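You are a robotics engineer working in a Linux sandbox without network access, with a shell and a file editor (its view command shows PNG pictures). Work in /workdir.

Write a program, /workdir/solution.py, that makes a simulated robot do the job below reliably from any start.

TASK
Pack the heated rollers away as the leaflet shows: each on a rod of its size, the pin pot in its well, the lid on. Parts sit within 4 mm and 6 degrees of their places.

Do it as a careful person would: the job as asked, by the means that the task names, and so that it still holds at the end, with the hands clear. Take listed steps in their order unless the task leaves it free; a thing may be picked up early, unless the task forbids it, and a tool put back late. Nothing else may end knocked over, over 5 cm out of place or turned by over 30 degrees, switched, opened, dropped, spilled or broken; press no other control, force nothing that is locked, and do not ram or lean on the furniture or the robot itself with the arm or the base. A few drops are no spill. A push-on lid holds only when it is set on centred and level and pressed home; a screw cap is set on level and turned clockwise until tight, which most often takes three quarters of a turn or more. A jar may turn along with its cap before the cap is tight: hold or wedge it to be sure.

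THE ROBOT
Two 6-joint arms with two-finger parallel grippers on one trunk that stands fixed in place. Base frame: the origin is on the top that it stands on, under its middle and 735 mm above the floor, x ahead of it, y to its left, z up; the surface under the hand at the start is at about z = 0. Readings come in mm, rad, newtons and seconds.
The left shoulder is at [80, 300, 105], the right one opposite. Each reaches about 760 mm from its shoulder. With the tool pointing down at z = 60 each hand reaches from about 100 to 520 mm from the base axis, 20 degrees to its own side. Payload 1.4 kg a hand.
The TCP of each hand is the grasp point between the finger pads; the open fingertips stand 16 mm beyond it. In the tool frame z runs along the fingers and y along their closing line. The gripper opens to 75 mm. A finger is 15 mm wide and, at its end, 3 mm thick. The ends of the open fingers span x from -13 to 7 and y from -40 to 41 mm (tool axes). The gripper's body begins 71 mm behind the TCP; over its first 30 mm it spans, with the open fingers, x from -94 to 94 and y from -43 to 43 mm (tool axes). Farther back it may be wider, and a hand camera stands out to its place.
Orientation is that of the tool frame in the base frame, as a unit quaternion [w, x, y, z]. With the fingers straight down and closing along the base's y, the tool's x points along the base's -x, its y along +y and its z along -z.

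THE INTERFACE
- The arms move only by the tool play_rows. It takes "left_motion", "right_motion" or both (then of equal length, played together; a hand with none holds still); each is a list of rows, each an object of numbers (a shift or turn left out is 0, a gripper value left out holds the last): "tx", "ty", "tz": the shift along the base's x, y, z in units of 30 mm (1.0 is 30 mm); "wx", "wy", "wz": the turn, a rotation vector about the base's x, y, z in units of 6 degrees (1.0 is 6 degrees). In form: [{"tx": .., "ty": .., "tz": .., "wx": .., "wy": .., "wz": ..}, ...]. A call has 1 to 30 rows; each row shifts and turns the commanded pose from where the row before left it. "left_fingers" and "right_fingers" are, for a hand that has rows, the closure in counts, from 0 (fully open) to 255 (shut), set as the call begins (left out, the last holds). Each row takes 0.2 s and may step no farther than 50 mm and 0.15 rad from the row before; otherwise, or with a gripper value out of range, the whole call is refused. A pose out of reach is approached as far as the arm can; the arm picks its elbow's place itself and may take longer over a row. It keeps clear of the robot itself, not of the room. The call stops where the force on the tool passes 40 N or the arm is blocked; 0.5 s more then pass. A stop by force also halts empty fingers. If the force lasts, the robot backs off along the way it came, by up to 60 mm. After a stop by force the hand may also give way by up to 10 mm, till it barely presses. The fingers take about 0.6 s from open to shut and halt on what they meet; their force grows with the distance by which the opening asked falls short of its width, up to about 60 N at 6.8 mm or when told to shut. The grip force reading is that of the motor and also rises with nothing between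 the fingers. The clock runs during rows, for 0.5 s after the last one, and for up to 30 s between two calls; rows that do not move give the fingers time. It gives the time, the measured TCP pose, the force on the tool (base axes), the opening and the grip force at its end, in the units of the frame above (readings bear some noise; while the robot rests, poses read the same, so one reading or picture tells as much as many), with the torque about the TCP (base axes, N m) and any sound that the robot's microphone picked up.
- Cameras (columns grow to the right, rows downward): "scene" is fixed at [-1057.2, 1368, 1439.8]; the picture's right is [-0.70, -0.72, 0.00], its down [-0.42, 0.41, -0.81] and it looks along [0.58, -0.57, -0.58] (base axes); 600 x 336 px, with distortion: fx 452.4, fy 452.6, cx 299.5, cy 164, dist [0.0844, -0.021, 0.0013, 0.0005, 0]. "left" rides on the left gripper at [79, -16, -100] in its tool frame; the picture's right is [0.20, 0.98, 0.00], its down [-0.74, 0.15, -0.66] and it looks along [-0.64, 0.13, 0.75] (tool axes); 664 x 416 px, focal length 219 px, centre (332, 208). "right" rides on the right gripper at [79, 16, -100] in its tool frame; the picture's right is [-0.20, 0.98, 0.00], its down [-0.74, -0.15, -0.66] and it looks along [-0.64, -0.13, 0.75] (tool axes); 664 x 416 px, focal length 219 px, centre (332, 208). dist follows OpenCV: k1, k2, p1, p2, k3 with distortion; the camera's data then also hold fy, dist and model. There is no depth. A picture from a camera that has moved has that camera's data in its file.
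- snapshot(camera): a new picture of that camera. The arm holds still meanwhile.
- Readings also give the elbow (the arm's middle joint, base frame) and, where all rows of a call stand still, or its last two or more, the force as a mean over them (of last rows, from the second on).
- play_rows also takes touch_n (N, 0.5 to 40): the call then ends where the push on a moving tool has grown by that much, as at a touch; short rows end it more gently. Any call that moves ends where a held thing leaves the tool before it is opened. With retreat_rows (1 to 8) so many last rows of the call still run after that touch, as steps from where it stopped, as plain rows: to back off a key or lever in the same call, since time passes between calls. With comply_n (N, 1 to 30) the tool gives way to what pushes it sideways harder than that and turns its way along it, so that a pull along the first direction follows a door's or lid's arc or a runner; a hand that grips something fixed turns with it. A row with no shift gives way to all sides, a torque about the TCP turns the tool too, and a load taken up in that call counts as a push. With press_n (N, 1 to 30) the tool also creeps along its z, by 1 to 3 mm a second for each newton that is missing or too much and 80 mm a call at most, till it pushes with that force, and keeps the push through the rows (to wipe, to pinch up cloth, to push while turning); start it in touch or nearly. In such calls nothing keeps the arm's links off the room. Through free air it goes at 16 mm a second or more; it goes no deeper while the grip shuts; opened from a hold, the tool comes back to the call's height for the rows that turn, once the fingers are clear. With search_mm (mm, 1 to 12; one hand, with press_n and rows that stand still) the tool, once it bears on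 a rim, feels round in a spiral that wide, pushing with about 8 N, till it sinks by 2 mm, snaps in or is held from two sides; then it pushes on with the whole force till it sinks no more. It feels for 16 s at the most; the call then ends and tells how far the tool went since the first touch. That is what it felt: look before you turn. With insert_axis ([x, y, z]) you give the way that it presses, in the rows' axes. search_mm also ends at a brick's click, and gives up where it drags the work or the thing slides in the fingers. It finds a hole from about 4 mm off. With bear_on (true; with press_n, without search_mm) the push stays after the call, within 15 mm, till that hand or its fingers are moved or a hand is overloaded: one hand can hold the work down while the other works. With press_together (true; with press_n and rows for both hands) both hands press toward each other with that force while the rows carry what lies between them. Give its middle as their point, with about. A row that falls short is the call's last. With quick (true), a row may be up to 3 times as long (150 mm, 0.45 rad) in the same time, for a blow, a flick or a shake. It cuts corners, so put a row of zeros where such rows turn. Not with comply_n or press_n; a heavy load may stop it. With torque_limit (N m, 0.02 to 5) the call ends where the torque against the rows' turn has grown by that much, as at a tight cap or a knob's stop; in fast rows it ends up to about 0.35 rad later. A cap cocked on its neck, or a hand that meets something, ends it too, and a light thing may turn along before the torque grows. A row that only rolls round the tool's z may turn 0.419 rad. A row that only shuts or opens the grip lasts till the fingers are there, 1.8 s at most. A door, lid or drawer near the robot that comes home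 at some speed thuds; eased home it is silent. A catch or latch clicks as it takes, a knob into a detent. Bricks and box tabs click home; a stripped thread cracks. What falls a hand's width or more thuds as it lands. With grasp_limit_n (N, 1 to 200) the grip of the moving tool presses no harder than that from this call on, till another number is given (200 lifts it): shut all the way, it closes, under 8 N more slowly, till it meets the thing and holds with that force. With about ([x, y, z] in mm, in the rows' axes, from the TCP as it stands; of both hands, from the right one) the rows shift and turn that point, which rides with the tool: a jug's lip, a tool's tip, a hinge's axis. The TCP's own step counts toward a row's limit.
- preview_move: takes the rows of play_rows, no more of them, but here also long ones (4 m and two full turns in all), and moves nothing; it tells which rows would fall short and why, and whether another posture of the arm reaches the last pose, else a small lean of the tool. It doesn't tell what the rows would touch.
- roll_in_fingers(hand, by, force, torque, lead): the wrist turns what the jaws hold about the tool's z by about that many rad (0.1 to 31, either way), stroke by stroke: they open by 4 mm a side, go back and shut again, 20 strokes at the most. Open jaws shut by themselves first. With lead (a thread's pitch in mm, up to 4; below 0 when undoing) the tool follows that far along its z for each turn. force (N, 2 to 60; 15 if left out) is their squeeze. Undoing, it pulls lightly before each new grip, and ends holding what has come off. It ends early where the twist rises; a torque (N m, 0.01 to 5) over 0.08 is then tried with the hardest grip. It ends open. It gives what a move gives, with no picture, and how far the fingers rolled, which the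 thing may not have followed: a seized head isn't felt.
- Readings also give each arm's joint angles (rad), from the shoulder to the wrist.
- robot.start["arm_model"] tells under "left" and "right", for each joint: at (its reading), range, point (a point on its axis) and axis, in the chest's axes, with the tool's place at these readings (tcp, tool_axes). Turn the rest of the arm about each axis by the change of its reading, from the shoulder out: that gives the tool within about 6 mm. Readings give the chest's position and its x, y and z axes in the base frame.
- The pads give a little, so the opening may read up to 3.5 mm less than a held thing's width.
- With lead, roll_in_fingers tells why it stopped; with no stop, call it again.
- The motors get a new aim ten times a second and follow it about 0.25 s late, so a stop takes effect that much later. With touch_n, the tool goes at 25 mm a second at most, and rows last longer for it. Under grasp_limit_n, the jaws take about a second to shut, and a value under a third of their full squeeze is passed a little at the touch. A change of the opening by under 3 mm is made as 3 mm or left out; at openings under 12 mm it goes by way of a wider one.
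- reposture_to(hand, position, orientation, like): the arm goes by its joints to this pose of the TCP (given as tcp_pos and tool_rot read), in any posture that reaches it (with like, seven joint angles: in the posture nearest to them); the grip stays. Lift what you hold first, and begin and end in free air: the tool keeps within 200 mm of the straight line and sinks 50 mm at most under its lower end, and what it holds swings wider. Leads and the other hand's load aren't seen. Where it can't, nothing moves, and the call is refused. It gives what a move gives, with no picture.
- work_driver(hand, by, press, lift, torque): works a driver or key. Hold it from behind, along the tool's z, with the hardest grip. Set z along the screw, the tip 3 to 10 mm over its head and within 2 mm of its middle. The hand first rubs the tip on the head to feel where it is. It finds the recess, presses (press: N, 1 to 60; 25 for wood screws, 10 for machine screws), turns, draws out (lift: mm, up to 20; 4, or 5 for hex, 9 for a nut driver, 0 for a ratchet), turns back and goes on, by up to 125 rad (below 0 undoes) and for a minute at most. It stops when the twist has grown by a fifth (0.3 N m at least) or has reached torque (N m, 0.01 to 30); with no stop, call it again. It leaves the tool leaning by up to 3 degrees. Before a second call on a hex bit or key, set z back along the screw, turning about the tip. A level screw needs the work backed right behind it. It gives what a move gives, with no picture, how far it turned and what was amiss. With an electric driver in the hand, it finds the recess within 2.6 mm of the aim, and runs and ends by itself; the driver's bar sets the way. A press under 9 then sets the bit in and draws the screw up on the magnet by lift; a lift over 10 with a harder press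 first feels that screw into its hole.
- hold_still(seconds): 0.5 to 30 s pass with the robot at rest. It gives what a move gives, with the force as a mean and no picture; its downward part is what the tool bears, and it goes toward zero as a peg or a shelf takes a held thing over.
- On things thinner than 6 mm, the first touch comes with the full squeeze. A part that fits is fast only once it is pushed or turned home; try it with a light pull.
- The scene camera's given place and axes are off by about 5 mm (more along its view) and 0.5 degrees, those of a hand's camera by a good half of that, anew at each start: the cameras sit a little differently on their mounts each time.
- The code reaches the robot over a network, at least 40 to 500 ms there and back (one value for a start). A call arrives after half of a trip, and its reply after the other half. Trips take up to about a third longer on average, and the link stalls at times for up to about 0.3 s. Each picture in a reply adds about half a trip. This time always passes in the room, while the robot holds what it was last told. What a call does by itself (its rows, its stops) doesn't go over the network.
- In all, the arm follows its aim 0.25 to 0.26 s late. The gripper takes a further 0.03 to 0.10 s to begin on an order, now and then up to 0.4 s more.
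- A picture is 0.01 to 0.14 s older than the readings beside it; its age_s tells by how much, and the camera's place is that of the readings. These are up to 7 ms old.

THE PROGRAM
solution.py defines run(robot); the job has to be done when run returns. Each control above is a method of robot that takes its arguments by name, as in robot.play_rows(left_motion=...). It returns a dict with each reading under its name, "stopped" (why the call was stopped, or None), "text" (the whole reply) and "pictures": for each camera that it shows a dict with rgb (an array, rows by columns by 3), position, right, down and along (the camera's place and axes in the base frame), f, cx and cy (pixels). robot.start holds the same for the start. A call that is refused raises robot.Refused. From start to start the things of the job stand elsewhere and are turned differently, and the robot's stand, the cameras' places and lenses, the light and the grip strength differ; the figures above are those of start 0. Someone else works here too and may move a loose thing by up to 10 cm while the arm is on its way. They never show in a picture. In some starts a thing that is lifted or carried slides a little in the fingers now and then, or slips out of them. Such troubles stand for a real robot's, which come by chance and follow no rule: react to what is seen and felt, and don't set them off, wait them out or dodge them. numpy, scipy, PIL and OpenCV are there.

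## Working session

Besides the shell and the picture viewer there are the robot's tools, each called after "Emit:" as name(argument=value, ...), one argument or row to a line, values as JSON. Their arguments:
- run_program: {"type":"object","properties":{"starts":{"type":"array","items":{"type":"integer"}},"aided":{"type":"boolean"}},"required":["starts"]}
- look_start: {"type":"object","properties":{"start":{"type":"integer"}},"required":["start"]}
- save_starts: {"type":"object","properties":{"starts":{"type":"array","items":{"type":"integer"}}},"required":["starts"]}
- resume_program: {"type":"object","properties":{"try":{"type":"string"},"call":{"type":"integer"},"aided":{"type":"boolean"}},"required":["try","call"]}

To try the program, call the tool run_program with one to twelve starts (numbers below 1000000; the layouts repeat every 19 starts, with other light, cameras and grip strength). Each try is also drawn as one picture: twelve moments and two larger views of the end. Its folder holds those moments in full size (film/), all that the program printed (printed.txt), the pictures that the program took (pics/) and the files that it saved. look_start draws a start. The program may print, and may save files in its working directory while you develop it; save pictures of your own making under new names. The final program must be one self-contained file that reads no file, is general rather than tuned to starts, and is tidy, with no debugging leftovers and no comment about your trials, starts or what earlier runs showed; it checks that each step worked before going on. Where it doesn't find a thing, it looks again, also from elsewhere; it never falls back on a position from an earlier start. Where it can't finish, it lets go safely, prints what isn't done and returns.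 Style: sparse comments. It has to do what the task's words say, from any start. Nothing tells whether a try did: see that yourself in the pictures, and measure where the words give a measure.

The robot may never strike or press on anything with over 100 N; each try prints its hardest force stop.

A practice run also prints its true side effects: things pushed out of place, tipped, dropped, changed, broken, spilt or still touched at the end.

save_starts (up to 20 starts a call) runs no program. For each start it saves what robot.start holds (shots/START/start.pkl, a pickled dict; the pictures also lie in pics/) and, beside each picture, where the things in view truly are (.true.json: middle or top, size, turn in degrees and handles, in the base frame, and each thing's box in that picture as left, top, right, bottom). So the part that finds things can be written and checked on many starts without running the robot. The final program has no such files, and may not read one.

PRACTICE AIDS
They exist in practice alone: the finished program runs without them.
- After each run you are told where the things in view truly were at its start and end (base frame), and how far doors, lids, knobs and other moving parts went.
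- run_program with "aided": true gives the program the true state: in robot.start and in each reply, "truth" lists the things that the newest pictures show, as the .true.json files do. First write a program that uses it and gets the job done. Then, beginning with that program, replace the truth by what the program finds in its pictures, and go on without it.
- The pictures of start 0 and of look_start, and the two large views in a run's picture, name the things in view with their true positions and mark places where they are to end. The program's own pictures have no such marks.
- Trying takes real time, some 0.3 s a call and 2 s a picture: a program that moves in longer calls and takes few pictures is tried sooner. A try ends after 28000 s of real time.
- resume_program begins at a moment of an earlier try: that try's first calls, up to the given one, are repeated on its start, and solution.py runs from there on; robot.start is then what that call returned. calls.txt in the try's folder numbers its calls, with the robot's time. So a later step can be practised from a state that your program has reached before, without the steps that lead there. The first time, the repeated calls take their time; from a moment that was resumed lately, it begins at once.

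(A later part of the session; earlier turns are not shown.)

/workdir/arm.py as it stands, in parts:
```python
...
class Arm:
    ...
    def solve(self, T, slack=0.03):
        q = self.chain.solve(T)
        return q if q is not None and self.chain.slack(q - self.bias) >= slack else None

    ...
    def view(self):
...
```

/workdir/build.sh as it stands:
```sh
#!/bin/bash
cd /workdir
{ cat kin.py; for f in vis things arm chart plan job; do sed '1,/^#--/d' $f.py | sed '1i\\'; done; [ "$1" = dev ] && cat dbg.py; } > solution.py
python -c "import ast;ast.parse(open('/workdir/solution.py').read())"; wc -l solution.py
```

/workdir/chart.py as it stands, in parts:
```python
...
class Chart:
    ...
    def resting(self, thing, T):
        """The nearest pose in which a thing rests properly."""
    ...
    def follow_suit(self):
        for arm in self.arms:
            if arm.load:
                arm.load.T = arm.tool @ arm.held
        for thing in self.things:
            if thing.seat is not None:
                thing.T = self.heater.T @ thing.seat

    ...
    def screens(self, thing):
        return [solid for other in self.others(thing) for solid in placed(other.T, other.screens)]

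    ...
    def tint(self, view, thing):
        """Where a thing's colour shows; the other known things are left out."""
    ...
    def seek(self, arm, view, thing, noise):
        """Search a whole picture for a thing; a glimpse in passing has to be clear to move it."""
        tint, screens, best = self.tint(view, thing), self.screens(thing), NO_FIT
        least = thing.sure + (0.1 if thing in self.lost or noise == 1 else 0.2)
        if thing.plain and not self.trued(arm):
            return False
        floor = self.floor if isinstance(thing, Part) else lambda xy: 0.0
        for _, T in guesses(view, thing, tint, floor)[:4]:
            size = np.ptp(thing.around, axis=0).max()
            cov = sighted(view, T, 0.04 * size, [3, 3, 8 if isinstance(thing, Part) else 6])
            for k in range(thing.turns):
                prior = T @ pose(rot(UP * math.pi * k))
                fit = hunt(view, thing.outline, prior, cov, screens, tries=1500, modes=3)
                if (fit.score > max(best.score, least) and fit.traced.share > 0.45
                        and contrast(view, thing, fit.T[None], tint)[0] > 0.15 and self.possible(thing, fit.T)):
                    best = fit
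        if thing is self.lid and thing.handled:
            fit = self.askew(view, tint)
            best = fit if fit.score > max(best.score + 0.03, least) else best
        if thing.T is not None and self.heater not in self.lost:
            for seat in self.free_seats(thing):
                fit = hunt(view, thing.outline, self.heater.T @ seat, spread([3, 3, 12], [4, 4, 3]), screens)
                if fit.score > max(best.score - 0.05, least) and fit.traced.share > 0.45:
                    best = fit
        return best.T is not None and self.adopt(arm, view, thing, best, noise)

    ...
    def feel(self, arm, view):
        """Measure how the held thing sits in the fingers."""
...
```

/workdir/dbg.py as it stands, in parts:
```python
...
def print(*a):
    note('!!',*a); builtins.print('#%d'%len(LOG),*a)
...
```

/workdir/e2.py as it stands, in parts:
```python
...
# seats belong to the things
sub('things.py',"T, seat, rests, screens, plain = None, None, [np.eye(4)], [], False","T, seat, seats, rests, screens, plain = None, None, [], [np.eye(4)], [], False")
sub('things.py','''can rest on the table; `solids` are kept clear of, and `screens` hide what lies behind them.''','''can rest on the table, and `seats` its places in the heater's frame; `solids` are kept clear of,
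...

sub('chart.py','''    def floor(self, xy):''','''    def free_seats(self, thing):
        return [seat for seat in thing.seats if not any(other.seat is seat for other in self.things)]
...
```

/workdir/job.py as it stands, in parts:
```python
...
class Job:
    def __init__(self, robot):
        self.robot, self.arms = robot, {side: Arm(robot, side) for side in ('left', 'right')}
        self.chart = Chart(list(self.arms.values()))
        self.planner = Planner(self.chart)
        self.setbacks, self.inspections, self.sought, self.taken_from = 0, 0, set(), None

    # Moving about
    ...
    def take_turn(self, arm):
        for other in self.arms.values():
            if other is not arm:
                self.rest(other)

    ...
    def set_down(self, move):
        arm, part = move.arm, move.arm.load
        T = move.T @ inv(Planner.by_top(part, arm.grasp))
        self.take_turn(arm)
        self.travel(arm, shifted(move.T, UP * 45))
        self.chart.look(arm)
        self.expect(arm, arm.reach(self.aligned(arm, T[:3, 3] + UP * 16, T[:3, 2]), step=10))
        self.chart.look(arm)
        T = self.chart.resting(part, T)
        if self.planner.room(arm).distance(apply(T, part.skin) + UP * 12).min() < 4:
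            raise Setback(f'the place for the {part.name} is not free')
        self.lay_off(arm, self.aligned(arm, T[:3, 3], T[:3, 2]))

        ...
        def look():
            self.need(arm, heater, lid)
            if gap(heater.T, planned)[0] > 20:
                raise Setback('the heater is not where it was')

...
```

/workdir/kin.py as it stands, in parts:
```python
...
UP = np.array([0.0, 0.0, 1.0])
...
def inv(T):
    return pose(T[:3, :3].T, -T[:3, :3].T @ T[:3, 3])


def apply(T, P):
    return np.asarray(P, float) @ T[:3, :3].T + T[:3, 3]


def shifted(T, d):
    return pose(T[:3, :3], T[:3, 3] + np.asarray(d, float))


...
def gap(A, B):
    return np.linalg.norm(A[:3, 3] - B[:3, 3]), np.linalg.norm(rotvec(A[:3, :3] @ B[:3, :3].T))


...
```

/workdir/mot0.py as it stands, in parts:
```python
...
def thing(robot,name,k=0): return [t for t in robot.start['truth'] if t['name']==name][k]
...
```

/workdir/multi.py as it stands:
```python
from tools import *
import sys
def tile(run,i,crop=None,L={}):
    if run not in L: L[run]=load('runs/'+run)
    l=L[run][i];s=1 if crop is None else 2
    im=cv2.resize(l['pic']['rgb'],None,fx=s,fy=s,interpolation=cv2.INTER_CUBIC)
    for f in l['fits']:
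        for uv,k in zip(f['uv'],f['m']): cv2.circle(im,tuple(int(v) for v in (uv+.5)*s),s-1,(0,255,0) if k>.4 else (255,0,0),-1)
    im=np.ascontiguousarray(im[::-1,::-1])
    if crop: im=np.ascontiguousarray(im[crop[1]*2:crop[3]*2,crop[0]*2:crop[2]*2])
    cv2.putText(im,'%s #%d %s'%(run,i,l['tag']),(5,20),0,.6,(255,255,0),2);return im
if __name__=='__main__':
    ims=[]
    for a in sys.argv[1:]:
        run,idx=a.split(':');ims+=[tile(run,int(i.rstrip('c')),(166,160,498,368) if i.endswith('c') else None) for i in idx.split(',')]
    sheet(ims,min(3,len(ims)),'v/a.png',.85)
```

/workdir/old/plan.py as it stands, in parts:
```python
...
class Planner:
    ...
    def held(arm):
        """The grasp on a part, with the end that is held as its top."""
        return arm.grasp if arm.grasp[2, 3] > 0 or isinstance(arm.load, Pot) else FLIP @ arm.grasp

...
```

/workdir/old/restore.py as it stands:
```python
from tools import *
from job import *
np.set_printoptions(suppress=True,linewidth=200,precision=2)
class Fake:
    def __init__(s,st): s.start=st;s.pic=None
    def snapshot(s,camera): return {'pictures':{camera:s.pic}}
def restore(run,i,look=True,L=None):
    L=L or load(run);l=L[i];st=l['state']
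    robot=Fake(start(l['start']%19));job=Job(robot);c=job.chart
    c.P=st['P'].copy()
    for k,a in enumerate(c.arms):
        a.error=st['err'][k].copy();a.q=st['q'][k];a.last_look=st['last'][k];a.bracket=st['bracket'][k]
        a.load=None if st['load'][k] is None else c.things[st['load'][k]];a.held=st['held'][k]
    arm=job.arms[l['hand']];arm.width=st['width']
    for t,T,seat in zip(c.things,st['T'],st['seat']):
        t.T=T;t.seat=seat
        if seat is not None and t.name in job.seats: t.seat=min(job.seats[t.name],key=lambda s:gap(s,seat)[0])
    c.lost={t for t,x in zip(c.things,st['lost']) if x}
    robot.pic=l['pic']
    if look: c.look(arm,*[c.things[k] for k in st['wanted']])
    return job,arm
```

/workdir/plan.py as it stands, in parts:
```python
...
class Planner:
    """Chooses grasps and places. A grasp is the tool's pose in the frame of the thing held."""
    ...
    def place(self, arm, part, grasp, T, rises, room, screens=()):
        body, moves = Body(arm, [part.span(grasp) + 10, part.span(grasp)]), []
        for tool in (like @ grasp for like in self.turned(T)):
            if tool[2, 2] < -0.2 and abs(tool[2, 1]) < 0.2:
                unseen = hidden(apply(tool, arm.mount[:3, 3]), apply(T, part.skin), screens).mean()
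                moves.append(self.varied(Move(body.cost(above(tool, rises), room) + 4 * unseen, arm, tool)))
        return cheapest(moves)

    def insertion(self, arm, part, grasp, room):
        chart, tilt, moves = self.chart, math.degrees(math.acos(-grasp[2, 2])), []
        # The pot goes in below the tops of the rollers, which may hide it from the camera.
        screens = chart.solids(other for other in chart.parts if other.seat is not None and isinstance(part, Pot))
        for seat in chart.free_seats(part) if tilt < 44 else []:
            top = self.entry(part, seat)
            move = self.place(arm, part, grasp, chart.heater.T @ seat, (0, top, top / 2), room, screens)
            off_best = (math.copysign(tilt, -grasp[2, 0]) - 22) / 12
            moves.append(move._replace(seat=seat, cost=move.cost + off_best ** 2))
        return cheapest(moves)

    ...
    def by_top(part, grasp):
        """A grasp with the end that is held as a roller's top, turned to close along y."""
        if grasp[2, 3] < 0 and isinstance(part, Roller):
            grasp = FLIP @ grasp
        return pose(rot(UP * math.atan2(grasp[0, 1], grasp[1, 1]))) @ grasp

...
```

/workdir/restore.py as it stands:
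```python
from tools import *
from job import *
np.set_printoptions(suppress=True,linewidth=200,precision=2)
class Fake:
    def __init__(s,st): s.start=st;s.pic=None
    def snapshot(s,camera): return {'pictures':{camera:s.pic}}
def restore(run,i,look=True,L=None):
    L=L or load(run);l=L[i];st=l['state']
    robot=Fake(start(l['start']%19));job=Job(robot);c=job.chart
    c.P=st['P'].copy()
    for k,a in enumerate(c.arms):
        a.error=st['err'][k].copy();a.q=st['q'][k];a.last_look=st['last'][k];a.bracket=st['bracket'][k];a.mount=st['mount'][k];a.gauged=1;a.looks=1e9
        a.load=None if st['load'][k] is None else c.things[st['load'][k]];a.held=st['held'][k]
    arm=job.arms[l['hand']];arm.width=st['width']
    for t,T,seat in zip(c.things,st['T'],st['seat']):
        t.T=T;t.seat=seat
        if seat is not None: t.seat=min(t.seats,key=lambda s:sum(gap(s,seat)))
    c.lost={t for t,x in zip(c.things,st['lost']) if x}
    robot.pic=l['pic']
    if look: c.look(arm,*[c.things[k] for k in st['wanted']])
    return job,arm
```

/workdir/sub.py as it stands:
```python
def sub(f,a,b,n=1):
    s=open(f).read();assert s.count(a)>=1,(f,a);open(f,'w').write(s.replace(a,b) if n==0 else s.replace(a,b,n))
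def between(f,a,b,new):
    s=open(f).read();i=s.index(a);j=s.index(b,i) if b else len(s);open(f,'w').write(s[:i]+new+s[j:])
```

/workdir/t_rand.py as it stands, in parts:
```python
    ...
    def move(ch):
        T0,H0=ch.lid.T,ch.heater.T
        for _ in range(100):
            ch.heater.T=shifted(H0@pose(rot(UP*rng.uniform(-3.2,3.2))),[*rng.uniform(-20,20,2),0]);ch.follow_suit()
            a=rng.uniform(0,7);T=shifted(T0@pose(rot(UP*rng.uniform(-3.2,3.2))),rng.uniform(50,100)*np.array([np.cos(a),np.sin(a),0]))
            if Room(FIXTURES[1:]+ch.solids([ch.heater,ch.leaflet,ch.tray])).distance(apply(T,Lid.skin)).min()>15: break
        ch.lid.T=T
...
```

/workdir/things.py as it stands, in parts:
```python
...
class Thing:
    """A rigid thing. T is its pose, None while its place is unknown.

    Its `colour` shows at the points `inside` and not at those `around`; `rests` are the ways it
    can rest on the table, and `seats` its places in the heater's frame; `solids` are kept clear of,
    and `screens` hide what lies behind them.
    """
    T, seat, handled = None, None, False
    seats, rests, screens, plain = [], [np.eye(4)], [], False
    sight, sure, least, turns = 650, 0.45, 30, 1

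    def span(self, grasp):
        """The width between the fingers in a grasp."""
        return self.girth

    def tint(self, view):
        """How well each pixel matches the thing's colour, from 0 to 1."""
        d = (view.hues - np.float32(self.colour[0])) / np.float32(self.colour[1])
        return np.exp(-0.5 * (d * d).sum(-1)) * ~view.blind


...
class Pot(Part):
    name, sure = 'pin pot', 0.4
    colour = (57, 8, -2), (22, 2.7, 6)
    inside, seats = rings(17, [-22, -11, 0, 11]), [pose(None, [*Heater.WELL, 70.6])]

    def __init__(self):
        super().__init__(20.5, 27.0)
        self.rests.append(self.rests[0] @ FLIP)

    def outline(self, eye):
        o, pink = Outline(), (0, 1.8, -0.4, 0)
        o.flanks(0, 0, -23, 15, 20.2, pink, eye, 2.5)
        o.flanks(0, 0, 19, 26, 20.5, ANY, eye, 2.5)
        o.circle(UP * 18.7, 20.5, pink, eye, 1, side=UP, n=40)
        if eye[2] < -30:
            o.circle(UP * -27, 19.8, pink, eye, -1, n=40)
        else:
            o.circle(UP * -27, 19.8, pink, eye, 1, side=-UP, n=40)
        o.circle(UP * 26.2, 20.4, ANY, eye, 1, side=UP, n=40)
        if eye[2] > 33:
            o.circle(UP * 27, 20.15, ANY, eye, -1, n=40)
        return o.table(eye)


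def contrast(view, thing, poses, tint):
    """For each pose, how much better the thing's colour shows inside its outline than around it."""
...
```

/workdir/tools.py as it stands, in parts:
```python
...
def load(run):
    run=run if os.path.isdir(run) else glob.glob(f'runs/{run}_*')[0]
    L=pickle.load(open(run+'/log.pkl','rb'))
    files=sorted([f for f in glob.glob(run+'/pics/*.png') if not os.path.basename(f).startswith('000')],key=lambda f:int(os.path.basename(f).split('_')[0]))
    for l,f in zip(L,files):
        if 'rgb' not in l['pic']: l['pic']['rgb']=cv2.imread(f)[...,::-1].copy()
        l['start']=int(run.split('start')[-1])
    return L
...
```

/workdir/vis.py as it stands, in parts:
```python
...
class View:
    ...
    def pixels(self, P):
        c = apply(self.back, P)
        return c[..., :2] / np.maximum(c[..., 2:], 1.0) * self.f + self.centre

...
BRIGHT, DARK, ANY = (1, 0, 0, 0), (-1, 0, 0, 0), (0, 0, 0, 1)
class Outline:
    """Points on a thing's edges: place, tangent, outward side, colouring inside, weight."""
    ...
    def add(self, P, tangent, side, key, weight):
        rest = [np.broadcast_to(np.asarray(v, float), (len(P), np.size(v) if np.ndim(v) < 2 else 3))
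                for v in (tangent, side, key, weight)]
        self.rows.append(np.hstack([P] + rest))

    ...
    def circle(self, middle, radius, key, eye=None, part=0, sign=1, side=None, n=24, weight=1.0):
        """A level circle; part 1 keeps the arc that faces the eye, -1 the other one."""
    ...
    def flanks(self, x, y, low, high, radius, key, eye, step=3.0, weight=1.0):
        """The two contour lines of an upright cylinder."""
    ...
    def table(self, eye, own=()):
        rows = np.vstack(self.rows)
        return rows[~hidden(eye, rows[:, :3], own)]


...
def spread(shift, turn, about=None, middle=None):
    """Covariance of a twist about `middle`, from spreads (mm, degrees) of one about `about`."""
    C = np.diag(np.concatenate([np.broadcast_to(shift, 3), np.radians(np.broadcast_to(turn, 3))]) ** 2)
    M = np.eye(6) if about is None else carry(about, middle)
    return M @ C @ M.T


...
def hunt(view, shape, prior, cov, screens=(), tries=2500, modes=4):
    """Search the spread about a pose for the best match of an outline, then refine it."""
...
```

```bash
cd /workdir; python - <<'E'
import pickle,numpy as np
R=pickle.load(open('v/p1.pkl','rb'))+pickle.load(open('v/p2.pkl','rb'))
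A=np.array([r[2:] for r in R],float);print(len(A))
vis=(A[:,0]>.7)&(A[:,1]<450)
print('true, visible',vis.sum(),np.histogram(A[vis,2],[0,.01,.3,.35,.4,.45,.5,.6,.7,1])[0])
print('false',np.histogram(A[:,5],[0,.01,.3,.35,.4,.45,.5,.6,.7,1])[0])
for r in R:
    if r[7]>.36: print('F',r[0],r[1],np.round(r[2:],2))
from collections import Counter
print(Counter(r[0] for r,v in zip(R,vis) if v and r[4]<.5))
E
```

```text
368
true, visible 150 [14  0  5  7  8 14 56 40  6]
false [219  55  34  23  21  13   2   1   0]
F 029_start116 1 [9.9000e-01 4.1674e+02 6.6000e-01 7.0790e+01 3.4000e-01 4.4000e-01
 3.2770e+01 4.7000e-01]
F 029_start5005 0 [9.0000e-01 5.9829e+02 7.1000e-01 6.4370e+01 2.9000e-01 4.9000e-01
 2.6000e+01 3.0000e-01]
F 029_start5010 0 [1.0000e+00 6.5159e+02 0.0000e+00 0.0000e+00 0.0000e+00 3.9000e-01
 4.1250e+01 2.5000e-01]
F 029_start5010 1 [8.1000e-01 5.8229e+02 0.0000e+00 0.0000e+00 0.0000e+00 4.1000e-01
 3.6920e+01 2.9000e-01]
F 029_start5010 76 [1.0000e+00 4.9832e+02 6.3000e-01 6.7840e+01 3.1000e-01 4.0000e-01
 4.2370e+01 4.3000e-01]
F 028_start5003 4 [1.0000e+00 3.3054e+02 6.9000e-01 7.4200e+01 1.6000e-01 4.4000e-01
 3.9180e+01 2.0000e-01]
F 028_start5003 27 [7.8000e-01 4.4076e+02 6.8000e-01 5.6470e+01 2.0000e-01 4.0000e-01
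 2.4190e+01 1.5000e-01]
F 028_start5010 0 [1.0000e+00 6.5301e+02 0.0000e+00 0.0000e+00 0.0000e+00 7.0000e-01
 6.1280e+01 3.0000e-01]
F 028_start5010 1 [8.2000e-01 5.8524e+02 4.1000e-01 2.2240e+01 2.1000e-01 4.1000e-01
 3.6090e+01 3.1000e-01]
F 028_start5010 4 [1.0000e+00 3.2988e+02 5.9000e-01 6.1840e+01 1.7000e-01 4.7000e-01
 4.0570e+01 1.5000e-01]
F 018_start19 1 [9.3000e-01 4.5522e+02 6.9000e-01 6.8940e+01 4.3000e-01 4.2000e-01
 3.1110e+01 5.4000e-01]
F 018_start19 4 [1.0000e+00 3.0846e+02 5.5000e-01 5.7300e+01 1.7000e-01 3.8000e-01
 3.4590e+01 2.1000e-01]
F 018_start20 1 [8.7000e-01 4.6042e+02 6.1000e-01 5.8320e+01 2.5000e-01 3.8000e-01
 2.9080e+01 1.8000e-01]
F 018_start20 4 [1.0000e+00 3.0963e+02 6.2000e-01 6.7360e+01 1.6000e-01 4.4000e-01
 3.7940e+01 1.7000e-01]
F 018_start20 36 [1.0000e+00 4.5467e+02 6.2000e-01 6.6860e+01 2.8000e-01 3.6000e-01
 3.1980e+01 3.2000e-01]
F 018_start21 1 [1.0000e+00 4.1642e+02 6.4000e-01 6.8410e+01 3.3000e-01 3.8000e-01
 3.1060e+01 4.8000e-01]
F 018_start21 2 [0.0000e+00 5.7059e+02 0.0000e+00 0.0000e+00 0.0000e+00 4.2000e-01
 3.6550e+01 2.2000e-01]
F 018_start21 4 [8.3000e-01 3.2417e+02 5.8000e-01 5.1720e+01 2.4000e-01 4.9000e-01
 2.8930e+01 2.4000e-01]
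F 018_start21 5 [1.0000e+00 4.9757e+02 7.2000e-01 7.7190e+01 3.2000e-01 4.2000e-01
 3.7310e+01 5.6000e-01]
F 018_start21 6 [1.0000e+00 3.7723e+02 6.6000e-01 7.1430e+01 2.6000e-01 4.1000e-01
 3.6500e+01 4.4000e-01]
F 018_start21 7 [0.0000e+00 4.8704e+02 0.0000e+00 0.0000e+00 0.0000e+00 3.6000e-01
 3.3170e+01 1.5000e-01]
F 018_start21 8 [1.0000e+00 3.6407e+02 6.1000e-01 6.6040e+01 3.0000e-01 4.7000e-01
 4.2000e+01 2.5000e-01]
F 018_start21 25 [0.0000e+00 5.7533e+02 0.0000e+00 0.0000e+00 0.0000e+00 4.2000e-01
 2.2660e+01 2.3000e-01]
F 018_start21 72 [8.300e-01 2.346e+02 6.400e-01 5.585e+01 2.300e-01 3.700e-01 2.683e+01
 2.900e-01]
F 018_start23 0 [9.6000e-01 5.2436e+02 7.1000e-01 7.2690e+01 4.1000e-01 4.4000e-01
 3.3170e+01 4.9000e-01]
F 018_start23 1 [9.2000e-01 4.5497e+02 7.2000e-01 7.0800e+01 4.0000e-01 4.3000e-01
 3.1650e+01 5.4000e-01]
F 018_start23 4 [1.0000e+00 3.2182e+02 6.9000e-01 7.2350e+01 1.9000e-01 4.9000e-01
 4.2410e+01 2.0000e-01]
F 018_start24 0 [9.4000e-01 5.2715e+02 6.9000e-01 6.8760e+01 3.9000e-01 4.2000e-01
 3.0860e+01 4.4000e-01]
F 018_start24 1 [9.3000e-01 4.5481e+02 6.7000e-01 6.6600e+01 3.6000e-01 4.3000e-01
 3.3010e+01 5.0000e-01]
F 018_start24 4 [1.0000e+00 3.1752e+02 6.1000e-01 6.6230e+01 1.6000e-01 4.6000e-01
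 4.0300e+01 1.6000e-01]
F 018_start41 1 [8.7000e-01 4.4058e+02 5.9000e-01 5.6150e+01 4.0000e-01 3.9000e-01
 2.7470e+01 4.9000e-01]
F 018_start41 27 [4.7000e-01 4.1625e+02 6.5000e-01 3.3300e+01 2.2000e-01 4.0000e-01
 2.2540e+01 3.4000e-01]
F 016_start22 1 [8.7000e-01 4.4966e+02 6.8000e-01 6.3490e+01 2.9000e-01 3.9000e-01
 2.7870e+01 3.3000e-01]
F 016_start28 0 [7.0000e-01 5.9937e+02 7.0000e-01 4.4520e+01 2.8000e-01 4.6000e-01
 2.7510e+01 3.9000e-01]
F 016_start28 1 [8.2000e-01 5.3264e+02 7.2000e-01 6.3570e+01 3.1000e-01 4.0000e-01
 3.4980e+01 2.4000e-01]
F 016_start28 2 [0.0000e+00 6.8468e+02 0.0000e+00 0.0000e+00 0.0000e+00 4.7000e-01
 1.9090e+01 1.5000e-01]
F 016_start34 0 [9.5000e-01 5.2432e+02 7.0000e-01 7.4000e+01 3.6000e-01 3.8000e-01
 2.8760e+01 4.7000e-01]
F 016_start34 1 [9.3000e-01 4.5494e+02 6.5000e-01 6.4220e+01 4.5000e-01 4.2000e-01
 3.1810e+01 5.0000e-01]
F 016_start34 4 [1.000e+00 3.198e+02 6.000e-01 6.460e+01 1.800e-01 3.800e-01 3.329e+01
 1.700e-01]
F 016_start35 0 [6.7000e-01 4.3884e+02 6.8000e-01 5.3670e+01 3.9000e-01 3.8000e-01
 2.8950e+01 4.8000e-01]
F 016_start35 4 [8.7000e-01 3.5059e+02 6.9000e-01 6.6600e+01 2.5000e-01 5.0000e-01
 4.1990e+01 2.0000e-01]
F 016_start35 27 [  0.77 234.87   0.66  53.82   0.31   0.41  22.3    0.47]
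F 016_start36 0 [8.6000e-01 6.0574e+02 7.3000e-01 6.5580e+01 4.3000e-01 4.9000e-01
 2.6660e+01 5.1000e-01]
F 016_start37 0 [8.3000e-01 5.5817e+02 7.4000e-01 6.8530e+01 3.8000e-01 3.8000e-01
 2.9520e+01 5.1000e-01]
F 016_start37 1 [8.8000e-01 4.9537e+02 7.3000e-01 6.9750e+01 4.0000e-01 4.2000e-01
 3.0680e+01 4.7000e-01]
F 016_start37 4 [1.000e+00 3.175e+02 6.700e-01 7.223e+01 1.600e-01 4.300e-01 3.855e+01
 2.100e-01]
F 017_start28 0 [6.1000e-01 6.0098e+02 7.3000e-01 5.6570e+01 3.3000e-01 4.5000e-01
 2.7780e+01 4.3000e-01]
F 017_start28 1 [8.0000e-01 5.3221e+02 7.1000e-01 6.2060e+01 3.5000e-01 4.8000e-01
 3.3300e+01 3.7000e-01]
F 017_start41 1 [8.7000e-01 4.4174e+02 5.9000e-01 5.5080e+01 4.1000e-01 3.7000e-01
 2.5340e+01 4.4000e-01]
F 017_start41 18 [8.2000e-01 3.9605e+02 6.9000e-01 6.0110e+01 3.8000e-01 4.3000e-01
 2.7670e+01 4.2000e-01]
F 020_start6 0 [8.7000e-01 6.0452e+02 7.3000e-01 6.6910e+01 3.4000e-01 4.9000e-01
 3.4010e+01 4.7000e-01]
F 020_start6 4 [1.0000e+00 3.3003e+02 7.4000e-01 7.9730e+01 1.6000e-01 5.1000e-01
 4.5500e+01 2.0000e-01]
F 021_start8 0 [8.4000e-01 6.0735e+02 7.1000e-01 6.3940e+01 2.7000e-01 5.6000e-01
 2.6920e+01 3.5000e-01]
F 021_start8 54 [  1.   221.95   0.64  67.95   0.33   0.38  33.4    0.32]
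F 021_start2 0 [9.1000e-01 4.8631e+02 6.7000e-01 6.8170e+01 3.7000e-01 4.1000e-01
 2.6040e+01 4.1000e-01]
F 021_start2 1 [1.0000e+00 4.2111e+02 5.9000e-01 6.3560e+01 3.6000e-01 3.6000e-01
 2.7790e+01 5.4000e-01]
F 021_start2 4 [8.6000e-01 3.3028e+02 5.8000e-01 5.2010e+01 2.2000e-01 4.9000e-01
 3.0130e+01 2.8000e-01]
Counter({'029_start5010': 23, '028_start5010': 3, '018_start19': 3, '018_start20': 3, '016_start28': 3, '029_start116': 2, '028_start5003': 2, '029_start5005': 1, '018_start21': 1, '018_start24': 1, '018_start41': 1, '016_start22': 1, '016_start35': 1, '017_start28': 1, '020_start6': 1, '021_start2': 1})
```

```bash
cd /workdir; cat > e_.py <<'E'
from restore import *
import sys
def one(run,L,i,show):
    job,arm=restore(run,i,False,L);c=job.chart;pot=c.parts[6]
    if pot.T is None or pot.seat is not None or arm.load is pot: return
    T0=pot.T;c.look(arm,*[c.things[k] for k in L[i]['state']['wanted']]);view=c.view
    if pot not in c.fits: pot.T=T0
    scr=c.screens(pot);fit=hunt(view,pot.outline,pot.T,spread([5,5,1],[1,1,1]),scr)
    if fit.T is None or fit.traced.share<.7: return
    e=apply(inv(fit.T),view.eye);a=math.atan2(e[1],e[0])
    P=np.array([[20*math.cos(a+d),20*math.sin(a+d),z] for d in(-.6,0,.6) for z in(-15,-5,5)])
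    uv=np.round(view.pixels(apply(fit.T,P))).astype(int);h=np.median(view.hues[uv[:,1].clip(0,415),uv[:,0].clip(0,663)],0)
    k=contrast(view,pot,fit.T[None],c.tint(view,pot))[0]
    if show: print(run[5:],i,'score %.2f contrast %.2f'%(fit.score,k),h,pot in c.fits)
    return [fit.score,k,*h]
run='runs/029_start5010';L=load(run)
for i in(63,68,69,70,71,72,73,76,78,79,97,98,99): one(run,L,i,True)
import glob
A=[]
for run in sorted(glob.glob('runs/016*')+glob.glob('runs/018*')+glob.glob('runs/022*')+glob.glob('runs/029*')+['runs/028_start5003']):
    L=load(run)
    r=[one(run,L,i,False) for i,l in enumerate(L) if 7 in l['state']['wanted'] and l['tag']=='pick'][:2]
    r=[x for x in r if x]
    if r: A.append(np.mean(r,0))
A=np.array(A);print(len(A));print(np.percentile(A,[0,10,50,90,100],axis=0))
E
python e_.py
```

```text
029_start5010 63 score 0.46 contrast 0.18 [64.93  5.65 -0.85] True
029_start5010 68 score 0.41 contrast 0.13 [69.83  5.79 -0.99] True
029_start5010 69 score 0.35 contrast 0.13 [69.62  5.85 -1.2 ] False
029_start5010 70 score 0.38 contrast 0.16 [70.07  5.9  -0.98] False
029_start5010 71 score 0.44 contrast 0.11 [69.18  5.7   0.06] False
029_start5010 72 score 0.41 contrast 0.11 [67.01  6.    0.32] False
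029_start5010 76 score 0.62 contrast 0.30 [63.41  5.79 -1.82] True
029_start5010 78 score 0.37 contrast 0.18 [70.6   5.71 -1.11] False
029_start5010 79 score 0.44 contrast 0.20 [68.95  6.02 -1.19] False
029_start5010 97 score 0.39 contrast 0.14 [69.35  5.85 -0.81] False
029_start5010 98 score 0.34 contrast 0.11 [69.42  5.81 -0.71] False
029_start5010 99 score 0.43 contrast 0.11 [68.79  5.84  0.34] False
22
[[ 0.46  0.18 51.65  5.6  -8.88]
 [ 0.5   0.22 53.12  5.72 -6.04]
 [ 0.55  0.28 61.31  6.8  -3.35]
 [ 0.59  0.35 65.48  8.56 -1.4 ]
 [ 0.67  0.41 66.85  9.12 -0.72]]
```

```bash
cd /workdir; cat > t_potkey.py <<'E'
from restore import *
import glob,pickle,things
def mk(g,c,w):
    def outline(eye):
        o,pink,cap=Outline(),(0,1.8*g,-0.4*g,0),(0,0,0,c)
        o.flanks(0,0,-23,15,20.2,pink,eye,2.5);o.flanks(0,0,19,26,20.5,cap,eye,2.5,w)
        o.circle(UP*18.7,20.5,pink,eye,1,side=UP,n=40)
        if eye[2]<-30: o.circle(UP*-27,19.8,pink,eye,-1,n=40)
        else: o.circle(UP*-27,19.8,pink,eye,1,side=-UP,n=40)
        o.circle(UP*26.2,20.4,cap,eye,1,side=UP,n=40,weight=w)
        if eye[2]>33: o.circle(UP*27,20.15,cap,eye,-1,n=40,weight=w)
        return o.table(eye)
    return outline
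V=[(1,1,1),(1.4,1,1),(1.4,1.5,1),(1.4,1,.6),(1.8,1.2,1),(1.8,1.2,.6),(1,1,.5)]
rng=np.random.default_rng(0);TR=[];JU=[];NEAR=[];W=[]
def one(run,L,i,out):
    job,arm=restore(run,i,False,L);c=job.chart;pot=c.parts[6]
    if pot.T is None or pot.seat is not None or arm.load is pot: return
    T0=pot.T;c.look(arm,*[c.things[k] for k in L[i]['state']['wanted']]);view=c.view
    if pot not in c.fits: pot.T=T0
    scr=c.screens(pot);C=spread([4,4,1],[1,1,1])
    fits=[hunt(view,mk(*v),pot.T,C,scr,tries=500,modes=2) for v in V];out.append([f.score for f in fits])
    for lst,r in((JU,rng.uniform(60,130)),(JU,rng.uniform(60,130)),(NEAR,rng.uniform(18,45))):
        a=rng.uniform(0,6.3);T=c.resting(pot,shifted(pot.T,[r*np.cos(a),r*np.sin(a),0]))
        fits=[hunt(view,mk(*v),T,spread([9,9,1],[1,1,1]) if lst is JU else spread([2,2,1],[1,1,1]),scr,tries=500,modes=2) for v in V]
        if all(f.T is not None and f.traced.share>.5 for f in fits): lst.append([f.score*(gap(f.T,pot.T)[0]>8) for f in fits])
run='runs/029_start5010';L=load(run)
for i in(63,68,69,70,71,72,78,79,97,98,99): one(run,L,i,W)
for run in sorted(glob.glob('runs/016*')+glob.glob('runs/018*')+glob.glob('runs/022*')+['runs/029_start116','runs/029_start5005','runs/028_start5003']):
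    L=load(run)
    for i in [i for i,l in enumerate(L) if 7 in l['state']['wanted'] and l['tag']=='pick'][:2]: one(run,L,i,TR)
print(V)
for n,A,p in(('washed',W,[0,50]),('true',TR,[0,10,50]),('junk',JU,[50,90,100]),('near',NEAR,[50,90,100])):
    print(n,len(A));print(np.percentile(A,p,axis=0))
E
python t_potkey.py; python t_plan.py $(seq 0 9) > v/pa0.txt & python t_plan.py $(seq 10 18) > v/pa1.txt; wait
```

```text
[(1, 1, 1), (1.4, 1, 1), (1.4, 1.5, 1), (1.4, 1, 0.6), (1.8, 1.2, 1), (1.8, 1.2, 0.6), (1, 1, 0.5)]
washed 11
[[0.34 0.41 0.45 0.44 0.46 0.49 0.37]
 [0.41 0.48 0.52 0.51 0.54 0.57 0.43]]
true 42
[[0.45 0.52 0.56 0.56 0.57 0.61 0.48]
 [0.49 0.56 0.61 0.6  0.62 0.66 0.51]
 [0.55 0.61 0.65 0.64 0.67 0.69 0.56]]
junk 82
[[0.11 0.13 0.15 0.1  0.15 0.13 0.08]
 [0.15 0.17 0.2  0.15 0.21 0.2  0.11]
 [0.21 0.22 0.26 0.2  0.28 0.24 0.17]]
near 53
[[0.1  0.11 0.14 0.1  0.14 0.13 0.08]
 [0.16 0.18 0.21 0.17 0.2  0.19 0.13]
 [0.18 0.21 0.25 0.19 0.26 0.24 0.15]]
```

```bash
cd /workdir; python - <<'E'
from sub import sub
sub('things.py',"    colour = (57, 8, -2), (22, 2.7, 6)\n","    colour = (61, 7.3, -3), (22, 2.6, 6)\n")
sub('things.py',"o, pink = Outline(), (0, 1.8, -0.4, 0)","o, pink, cap = Outline(), (0, 2.5, -0.55, 0), (0, 0, 0, 1.3)")
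sub('things.py',"o.flanks(0, 0, 19, 26, 20.5, ANY, eye, 2.5)","o.flanks(0, 0, 19, 26, 20.5, cap, eye, 2.5)")
sub('things.py',"o.circle(UP * 26.2, 20.4, ANY, eye, 1, side=UP, n=40)","o.circle(UP * 26.2, 20.4, cap, eye, 1, side=UP, n=40)")
sub('things.py',"o.circle(UP * 27, 20.15, ANY, eye, -1, n=40)","o.circle(UP * 27, 20.15, cap, eye, -1, n=40)")
sub('plan.py',"""            moves.append(move._replace(seat=seat, cost=move.cost + off_best ** 2))
""","""            # A grasp turns out a little off its plan, so there should be reach to spare.
            tight = move.cost < math.inf and arm.solve(shifted(move.T, UP * (top + 25)), 0.06) is None
            moves.append(move._replace(seat=seat, cost=move.cost + off_best ** 2 + 1.5 * tight))
""")
sub('job.py',"""        self.setbacks, self.inspections, self.sought, self.taken_from = 0, 0, set(), None
""","""        self.setbacks, self.inspections, self.taken_from = 0, 0, None
        self.sought, self.regrasped = set(), set()
""")
sub('job.py',"""        T = move.T @ inv(Planner.by_top(part, arm.grasp))
        self.take_turn(arm)
""","""        T = move.T @ inv(Planner.by_top(part, arm.grasp))
        self.setbacks += part in self.regrasped
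        self.regrasped.add(part)
        self.take_turn(arm)
""")
E
python t_plan.py $(seq 0 9) > v/pb0.txt & python t_plan.py $(seq 10 18) > v/pb1.txt; wait; python - <<'E'
import re
for k in '01':
    for a,b in zip(open('v/pa%s.txt'%k),open('v/pb%s.txt'%k)):
        A,B=a.split(),b.split();f=lambda x:re.sub(r'/[\d.]+','',x)
        d=[(x,y) for x,y in zip(A[1:-1],B[1:-1]) if f(x)!=f(y)]
        print(A[0],'NONE' in b,*['%s => %s'%p for p in d])
E
(python t_potseek.py v/p1.pkl runs/029_* runs/028_* runs/018_* > v/p1.txt 2>&1 &  python t_potseek.py v/p2.pkl runs/016_* runs/017_* runs/020_start6 runs/021_start8 runs/021_start2 > v/p2.txt 2>&1; wait); cat v/p1.txt v/p2.txt | tail -5
```

```text
0 False sma:r30/3.1 => sma:r37/3.8 pin:r22/2.4 => pin:r30/2.4
1 False
2 False
3 False sma:r30/2.9 => sma:l30/3.2
4 False
5 False
6 False med:r30/2.8 => med:r37/3.6
7 False
8 False
9 False
10 False med:r30/3.0 => med:r37/3.8
11 False
12 False
13 False
14 False
15 False med:r30/3.4 => med:r37/3.7 sma:r22/2.5 => sma:r30/2.6
16 False
17 False
18 False pin:r37/4.8 => pin:r30/5.6>(215,25)l22/1.9
```

```bash
cd /workdir; sed -i 's/off_best \*\* 2 + 1.5 \* tight/off_best ** 2 + tight/' plan.py; python - <<'E'
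import pickle,numpy as np
R=pickle.load(open('v/p1.pkl','rb'))+pickle.load(open('v/p2.pkl','rb'))
A=np.array([r[2:] for r in R],float);print(len(A))
vis=(A[:,0]>.7)&(A[:,1]<450)
print('true, visible',vis.sum(),np.histogram(A[vis,2],[0,.01,.3,.35,.4,.45,.5,.6,.7,1])[0])
print('false',np.histogram(A[:,5],[0,.01,.3,.35,.4,.45,.5,.6,.7,1])[0])
for r in R:
    if r[7]>.46 and r[7]>r[4]: print('F',r[0],r[1],'share %.2f far %d true %.2f/%d/%.2f false %.2f/%d/%.2f'%r[2:])
E
cat > e_.py <<'E'
from restore import *
import glob,things
new=Pot.outline
def old(self,eye):
    r=new(self,eye);r[:,9:12]*=1.8/2.5;r[:,12]/=1.3;return r
res={'old':[],'new':[]}
for run in sorted(glob.glob('runs/016*')+glob.glob('runs/018*')+glob.glob('runs/028*')+glob.glob('runs/029*')):
    L=load(run)
    for i,l in enumerate(L):
        if 7 in l['state']['load'] and l['tag'] in('centre','insert'):
            for k,f in(('old',old),('new',new)):
                Pot.outline=f;job,arm=restore(run,i,False,L);c=job.chart;view=arm.view();c.view=view;c.fits={};c.follow_suit();h0=arm.held.copy();c.feel(arm,view);f=c.fits.get(arm.load)
                res[k].append([f.score if f else 0,f.mass if f else 0,np.linalg.norm(arm.held[:3,3]-h0[:3,3]),np.degrees(np.arccos(min(1,abs(arm.held[:3,2]@h0[:3,2]))))])
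for k,A in res.items(): print(k,len(A));print(np.percentile(A,[0,2,10,50,90,98,100],axis=0).T)
E
python e_.py
```

```text
368
true, visible 149 [14  0  0  1  3  5 27 65 34]
false [188  60  24  32  24  21  16   1   2]
F 029_start5010 0 share 1.00 far 651 true 0.00/0/0.00 false 0.47/50/0.26
F 028_start5010 0 share 1.00 far 653 true 0.00/0/0.00 false 0.80/72/0.34
F 018_start21 2 share 0.00 far 570 true 0.00/0/0.00 false 0.53/23/0.25
F 018_start21 25 share 0.00 far 575 true 0.00/0/0.00 false 0.46/25/0.21
F 018_start23 4 share 1.00 far 321 true 0.00/0/0.00 false 0.54/46/0.20
old 159
[[ 0.    0.07  0.53  0.62  0.71  0.72  0.74]
 [ 0.    3.08 24.64 38.39 45.61 47.11 49.29]
 [ 0.    0.01  0.07  0.33  1.37  2.95  4.65]
 [ 0.    0.    0.09  0.38  1.04  3.12 11.91]]
new 159
[[ 0.    0.55  0.61  0.69  0.77  0.79  0.79]
 [ 0.   19.82 28.13 42.97 50.24 51.99 53.61]
 [ 0.    0.04  0.09  0.37  1.5   3.    4.7 ]
 [ 0.    0.04  0.11  0.4   1.18  5.6  11.93]]
```

```bash
cd /workdir; grep -n "sure" things.py chart.py | cut -c1-150; python - <<'E'
from sub import sub
sub('things.py',"""    and `screens` hide what lies behind them.
""","""    and `screens` hide what lies behind them. A fit has to score `sure`, and `margin` more in a new place.
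""")
sub('things.py',"    sight, sure, least, turns = 650, 0.45, 30, 1\n","    sight, sure, margin, least, turns = 650, 0.45, 0.1, 30, 1\n")
sub('things.py',"    name, sure = 'pin pot', 0.4\n","    name, sure, margin = 'pin pot', 0.4, 0.15\n")
sub('chart.py',"least = thing.sure + (0.1 if thing in self.lost or noise == 1 else 0.2)","least = thing.sure + thing.margin + (0 if thing in self.lost or noise == 1 else 0.1)")
E
./build.sh dev
```

```text
things.py:16:    sight, sure, least, turns = 650, 0.45, 30, 1
things.py:64:    name, plain, sure = 'tray', True, 0.55
things.py:78:    name, sight, plain, sure = 'leaflet', 1000, True, 0.68
things.py:101:    name, sure, girth = 'lid', 0.4, 16.0
things.py:162:    name, sure = 'pin pot', 0.4
chart.py:150:        if fit.score < thing.sure or fit.mass < thing.least:
chart.py:187:        if thing.seats and self.trued(arm) and fit.score > thing.sure + 0.1 and self.propped(thing, fit.T):
chart.py:242:        least = thing.sure + (0.1 if thing in self.lost or noise == 1 else 0.2)
chart.py:274:        if fit.score < thing.sure + 0.15:
chart.py:285:        """Measure how the held thing sits in the fingers."""
chart.py:289:            if fit.score < thing.sure + 0.2:
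chart.py:294:        if fit.score >= thing.sure:
chart.py:304:        if fit.score < thing.sure or not self.adopt(arm, self.view, thing, fit, 1):
2055 solution.py
```

Emit:
run_program(
  starts=[5010,5003,114,113],
  aided=true,
)

```text
start 5010: the program ran to its end; ended at 454 s after 277 calls; force stops 0; side effects: none; picture: runs/030_start5010/film.png
truly, at the start (base frame, mm): roller heater middle [365.0, -18.0, 48.0], turned 18.0 degrees; large hair roller middle [407.0, -250.0, 35.0], turned -91.0 degrees; large hair roller middle [274.0, -372.0, 22.0], turned -169.0 degrees; medium hair roller middle [404.0, -386.0, 35.0], turned -91.0 degrees; medium hair roller middle [333.0, -249.0, 35.0], turned -91.0 degrees; small hair roller middle [411.0, -318.0, 35.0], turned -91.0 degrees; small hair roller middle [263.0, -264.0, 17.0], turned -11.0 degrees; hair pin pot middle [342.0, -345.0, 31.0], turned -91.0 degrees; roller heater lid middle [271.0, 287.0, 53.0], turned -124.0 degrees; roller tray middle [337.0, -315.0, 8.0], turned -91.0 degrees; roller leaflet middle [623.0, -30.0, 133.0], turned -90.0 degrees
truly, at the end (base frame, mm): roller heater middle [365.0, -18.0, 48.0], turned 18.0 degrees; large hair roller middle [296.0, -73.0, 75.0], turned -35.0 degrees; large hair roller middle [277.0, -14.0, 75.0], turned 139.0 degrees; medium hair roller middle [331.0, 4.0, 75.0], turned -46.0 degrees; medium hair roller middle [351.0, -56.0, 75.0], turned -53.0 degrees; small hair roller middle [400.0, -39.0, 75.0], turned -48.0 degrees; small hair roller middle [381.0, 19.0, 75.0], turned 94.0 degrees; hair pin pot middle [443.0, 6.0, 71.0], turned -7.0 degrees; roller heater lid middle [364.0, -18.0, 89.0], turned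 -162.0 degrees; roller tray middle [336.0, -315.0, 8.0], turned -90.0 degrees
#94 The rollers and the pin pot are packed and the lid is on.

start 5003: the program ran to its end; ended at 601 s after 307 calls; force stops 0; side effects: none; picture: runs/030_start5003/film.png
truly, at the start (base frame, mm): roller heater middle [351.0, 80.0, 48.0], turned 140.0 degrees; large hair roller middle [410.0, -194.0, 35.0], turned -91.0 degrees; large hair roller middle [275.0, -315.0, 22.0], turned -169.0 degrees; medium hair roller middle [405.0, -330.0, 35.0], turned -91.0 degrees; medium hair roller middle [336.0, -192.0, 35.0], turned -91.0 degrees; small hair roller middle [413.0, -262.0, 35.0], turned -91.0 degrees; small hair roller middle [266.0, -207.0, 17.0], turned -11.0 degrees; hair pin pot middle [344.0, -289.0, 31.0], turned -91.0 degrees; roller heater lid middle [290.0, 380.0, 53.0], turned 139.0 degrees; roller tray middle [339.0, -258.0, 8.0], turned -91.0 degrees; roller leaflet middle [617.0, 118.0, 133.0], turned -89.0 degrees
truly, at the end (base frame, mm): roller heater middle [351.0, 80.0, 48.0], turned 140.0 degrees; large hair roller middle [395.0, 4.0, 75.0], turned -61.0 degrees; large hair roller middle [434.0, 52.0, 75.0], turned 121.0 degrees; medium hair roller middle [390.0, 89.0, 75.0], turned -35.0 degrees; medium hair roller middle [351.0, 40.0, 75.0], turned -63.0 degrees; small hair roller middle [310.0, 74.0, 75.0], turned -50.0 degrees; small hair roller middle [350.0, 122.0, 75.0], turned 126.0 degrees; hair pin pot middle [291.0, 132.0, 71.0], turned -8.0 degrees; roller heater lid middle [350.0, 80.0, 89.0], turned 140.0 degrees; roller tray middle [339.0, -258.0, 8.0], turned -91.0 degrees
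truly, parts that move: pink gift box left lid wing turns from 90 (shut) to 0 (open) degrees: 0 at the start, 0 to 0 on the way, 0 at the end
#103 The rollers and the pin pot are packed and the lid is on.

start 114: the program ran to its end; ended at 590 s after 302 calls; force stops 0; side effects: none; picture: runs/030_start114/film.png
truly, at the start (base frame, mm): roller heater middle [342.0, 173.0, 48.0], turned -99.0 degrees; large hair roller middle [399.0, -100.0, 35.0], turned -91.0 degrees; large hair roller middle [265.0, -222.0, 22.0], turned -169.0 degrees; medium hair roller middle [395.0, -236.0, 35.0], turned -91.0 degrees; medium hair roller middle [325.0, -99.0, 35.0], turned -91.0 degrees; small hair roller middle [402.0, -168.0, 35.0], turned -91.0 degrees; small hair roller middle [254.0, -114.0, 17.0], turned -11.0 degrees; hair pin pot middle [333.0, -195.0, 31.0], turned -91.0 degrees; roller heater lid middle [365.0, 472.0, 53.0], turned -45.0 degrees; roller tray middle [328.0, -165.0, 8.0], turned -91.0 degrees; roller leaflet middle [582.0, 61.0, 133.0], turned -88.0 degrees
truly, at the end (base frame, mm): roller heater middle [342.0, 173.0, 48.0], turned -99.0 degrees; large hair roller middle [385.0, 249.0, 75.0], turned -50.0 degrees; large hair roller middle [324.0, 259.0, 75.0], turned -158.0 degrees; medium hair roller middle [315.0, 203.0, 75.0], turned 36.0 degrees; medium hair roller middle [376.0, 194.0, 75.0], turned -37.0 degrees; small hair roller middle [307.0, 152.0, 75.0], turned -25.0 degrees; small hair roller middle [368.0, 142.0, 75.0], turned 81.0 degrees; hair pin pot middle [330.0, 93.0, 71.0], turned -63.0 degrees; roller heater lid middle [341.0, 173.0, 89.0], turned -99.0 degrees; roller tray middle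 [328.0, -165.0, 8.0], turned -91.0 degrees; folded shorts middle [144.0, -745.0, 24.0], turned -89.0 degrees; folded shorts middle [136.0, -748.0, 8.0], turned -91.0 degrees
#94 The rollers and the pin pot are packed and the lid is on.

start 113: the program ran to its end; ended at 532 s after 298 calls; force stops 0; side effects: none; picture: runs/030_start113/film.png
truly, at the start (base frame, mm): roller heater middle [364.0, 101.0, 48.0], turned 104.0 degrees; large hair roller middle [406.0, -142.0, 35.0], turned -90.0 degrees; large hair roller middle [273.0, -265.0, 22.0], turned -168.0 degrees; medium hair roller middle [403.0, -278.0, 35.0], turned -90.0 degrees; medium hair roller middle [332.0, -141.0, 35.0], turned -90.0 degrees; small hair roller middle [409.0, -210.0, 35.0], turned -90.0 degrees; small hair roller middle [262.0, -157.0, 17.0], turned -10.0 degrees; hair pin pot middle [341.0, -237.0, 31.0], turned -90.0 degrees; roller heater lid middle [325.0, 404.0, 53.0], turned 121.0 degrees; roller tray middle [335.0, -207.0, 8.0], turned -90.0 degrees; roller leaflet middle [595.0, 40.0, 133.0], turned -93.0 degrees
truly, at the end (base frame, mm): roller heater middle [364.0, 101.0, 48.0], turned 104.0 degrees; large hair roller middle [353.0, 14.0, 75.0], turned -57.0 degrees; large hair roller middle [413.0, 29.0, 75.0], turned 150.0 degrees; medium hair roller middle [400.0, 85.0, 75.0], turned -76.0 degrees; medium hair roller middle [340.0, 70.0, 75.0], turned -61.0 degrees; small hair roller middle [327.0, 120.0, 75.0], turned -27.0 degrees; small hair roller middle [387.0, 135.0, 75.0], turned -180.0 degrees; hair pin pot middle [345.0, 181.0, 71.0], turned 7.0 degrees; roller heater lid middle [364.0, 102.0, 89.0], turned 104.0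 degrees; roller tray middle [335.0, -207.0, 8.0], turned -90.0 degrees; folded shorts middle [144.0, -795.0, 24.0], turned -89.0 degrees; folded shorts middle [136.0, -798.0, 8.0], turned -91.0 degrees
#99 The rollers and the pin pot are packed and the lid is on.
```

```bash
cd /workdir; python - <<'E'
import re,glob,collections,numpy as np
D=collections.defaultdict(list);M=collections.Counter()
for f in sorted(glob.glob('runs/01[6-8]*/log.txt')+glob.glob('runs/02[0-9]*/log.txt')+glob.glob('runs/030*/log.txt')):
    run=f.split('/')[1]
    for l in open(f):
        if l.startswith('#'):
            for m in re.finditer(r' (hea|lar|med|sma|pin|lid) ([\d.]+)/(\d+) \[[^]]*\]( tru\[[^]]*\])?( inhand)?',l):
                if m[1]=='pin' and not run.startswith('030'): continue
                D[m[1],bool(m[5])].append((float(m[2]),int(m[3]),run))
for k,v in sorted(D.items()):
    A=np.array([x[:2] for x in v]);print(k,len(v),'score',np.percentile(A[:,0],[0,1,10,50]).round(2),'mass',np.percentile(A[:,1],[0,1,10]).round(),min(v)[2])
E
for r in runs/030*; do echo $r $(grep -c "lay_off" <(grep "^#" $r/log.txt)); done
```

```text
('hea', False) 2214 score [0.56 0.63 0.74 0.83] mass [ 71.  83. 115.] 021_start9
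('lar', False) 302 score [0.5  0.6  0.7  0.79] mass [49. 54. 75.] 018_start19
('lar', True) 554 score [0.67 0.7  0.75 0.81] mass [49. 55. 60.] 022_start1
('lid', False) 129 score [0.42 0.42 0.43 0.7 ] mass [75. 75. 79.] 020_start1
('lid', True) 313 score [0.44 0.49 0.63 0.7 ] mass [59. 65. 84.] 021_start9
('med', False) 188 score [0.68 0.68 0.73 0.8 ] mass [78. 80. 85.] 030_start5010
('med', True) 514 score [0.52 0.55 0.69 0.82] mass [40. 43. 57.] 021_start1
('pin', False) 11 score [0.53 0.53 0.54 0.63] mass [54. 54. 55.] 030_start5010
('pin', True) 28 score [0.56 0.56 0.6  0.65] mass [29. 30. 33.] 030_start5010
('sma', False) 300 score [0.48 0.5  0.59 0.73] mass [47. 50. 65.] 016_start22
('sma', True) 614 score [0.48 0.57 0.64 0.74] mass [33. 39. 47.] 029_start116
runs/030_start113 3
runs/030_start114 3
runs/030_start5003 2
runs/030_start5010 2
```

```bash
cd /workdir; python - <<'E'
import re,glob
for f in sorted(glob.glob('runs/01[6-8]*/log.txt')+glob.glob('runs/02[0-9]*/log.txt')+glob.glob('runs/030*/log.txt')):
    run=f.split('/')[1];o=[]
    for l in open(f):
        if l.startswith('#'):
            for m in re.finditer(r' (lar|sma|lid) ([\d.]+)/(\d+) \[[^]]*\]( tru\[[^]]*\])?( inhand)?',l):
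                if float(m[2])<(.55 if m[1]!='lid' else .52): o.append('%s:%s%s%s'%(l.split()[0],m[1],'h' if m[5] else '',m[2]))
    if o: print(run,*o[:7],len(o))
E
```

```text
016_start22 #76:sma0.48 1
016_start28 #103:lidh0.51 1
016_start35 #53:sma0.48 #79:lidh0.49 2
017_start28 #83:lidh0.51 1
017_start41 #106:sma0.52 1
018_start19 #17:lar0.50 1
018_start21 #71:sma0.50 1
020_start0 #67:sma0.52 1
020_start1 #55:sma0.54 #81:lid0.43 #82:lid0.43 #83:lid0.43 #84:lid0.43 #85:lid0.44 #86:lid0.42 27
020_start2 #63:sma0.50 1
020_start9 #80:lidh0.46 1
021_start1 #57:sma0.50 1
021_start4 #56:sma0.54 1
021_start9 #79:lidh0.44 1
022_start9 #107:lidh0.46 1
024_start0 #82:sma0.53 1
029_start116 #50:sma0.54 #51:sma0.50 #52:smah0.48 #55:sma0.54 4
```

```bash
cd /workdir; grep -h "^#5[0-5] " runs/029_start116/log.txt | cut -c1-110; grep -h "^#76 " runs/016_start22/log.txt | cut -c1-100; grep -h "^#53 " runs/016_start35/log.txt | cut -c1-100; grep -h "^#17 " runs/018_start19/log.txt | cut -c1-100; python multi.py 029_start116:51c,52c,55c 016_start22:76c 016_start35:53c 018_start19:17c
```

```text
#50 pick r  sma 0.54/61 [249.3 -60.9  17.2] tru[259. -60.  17.] 
#51 pick r  sma 0.50/55 [248.6 -61.2  17.3] tru[259. -60.  17.] 
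#52 pick r  sma 0.48/33 [248.6 -62.5  57.5] tru[260. -60.  56.] inhand [-14.4  -0.2  25.4] [48.2  0.1] 
#53 deliver r  
#54 deliver r  
#55 lay_off r  sma 0.54/54 [296.7 -76.   35. ] tru[306. -74.  35.] 
#76 lay_off r  sma 0.48/47 [ 294.8 -102.7   35.1] tru[ 291. -106.   35.] 
#53 lay_off r  sma 0.48/48 [294.5 -26.1  34.2] tru[292. -22.  35.] 
#17 lay_off r  lar 0.50/49 [170.2 113.   38.2] tru[168. 112.  31.] 
```

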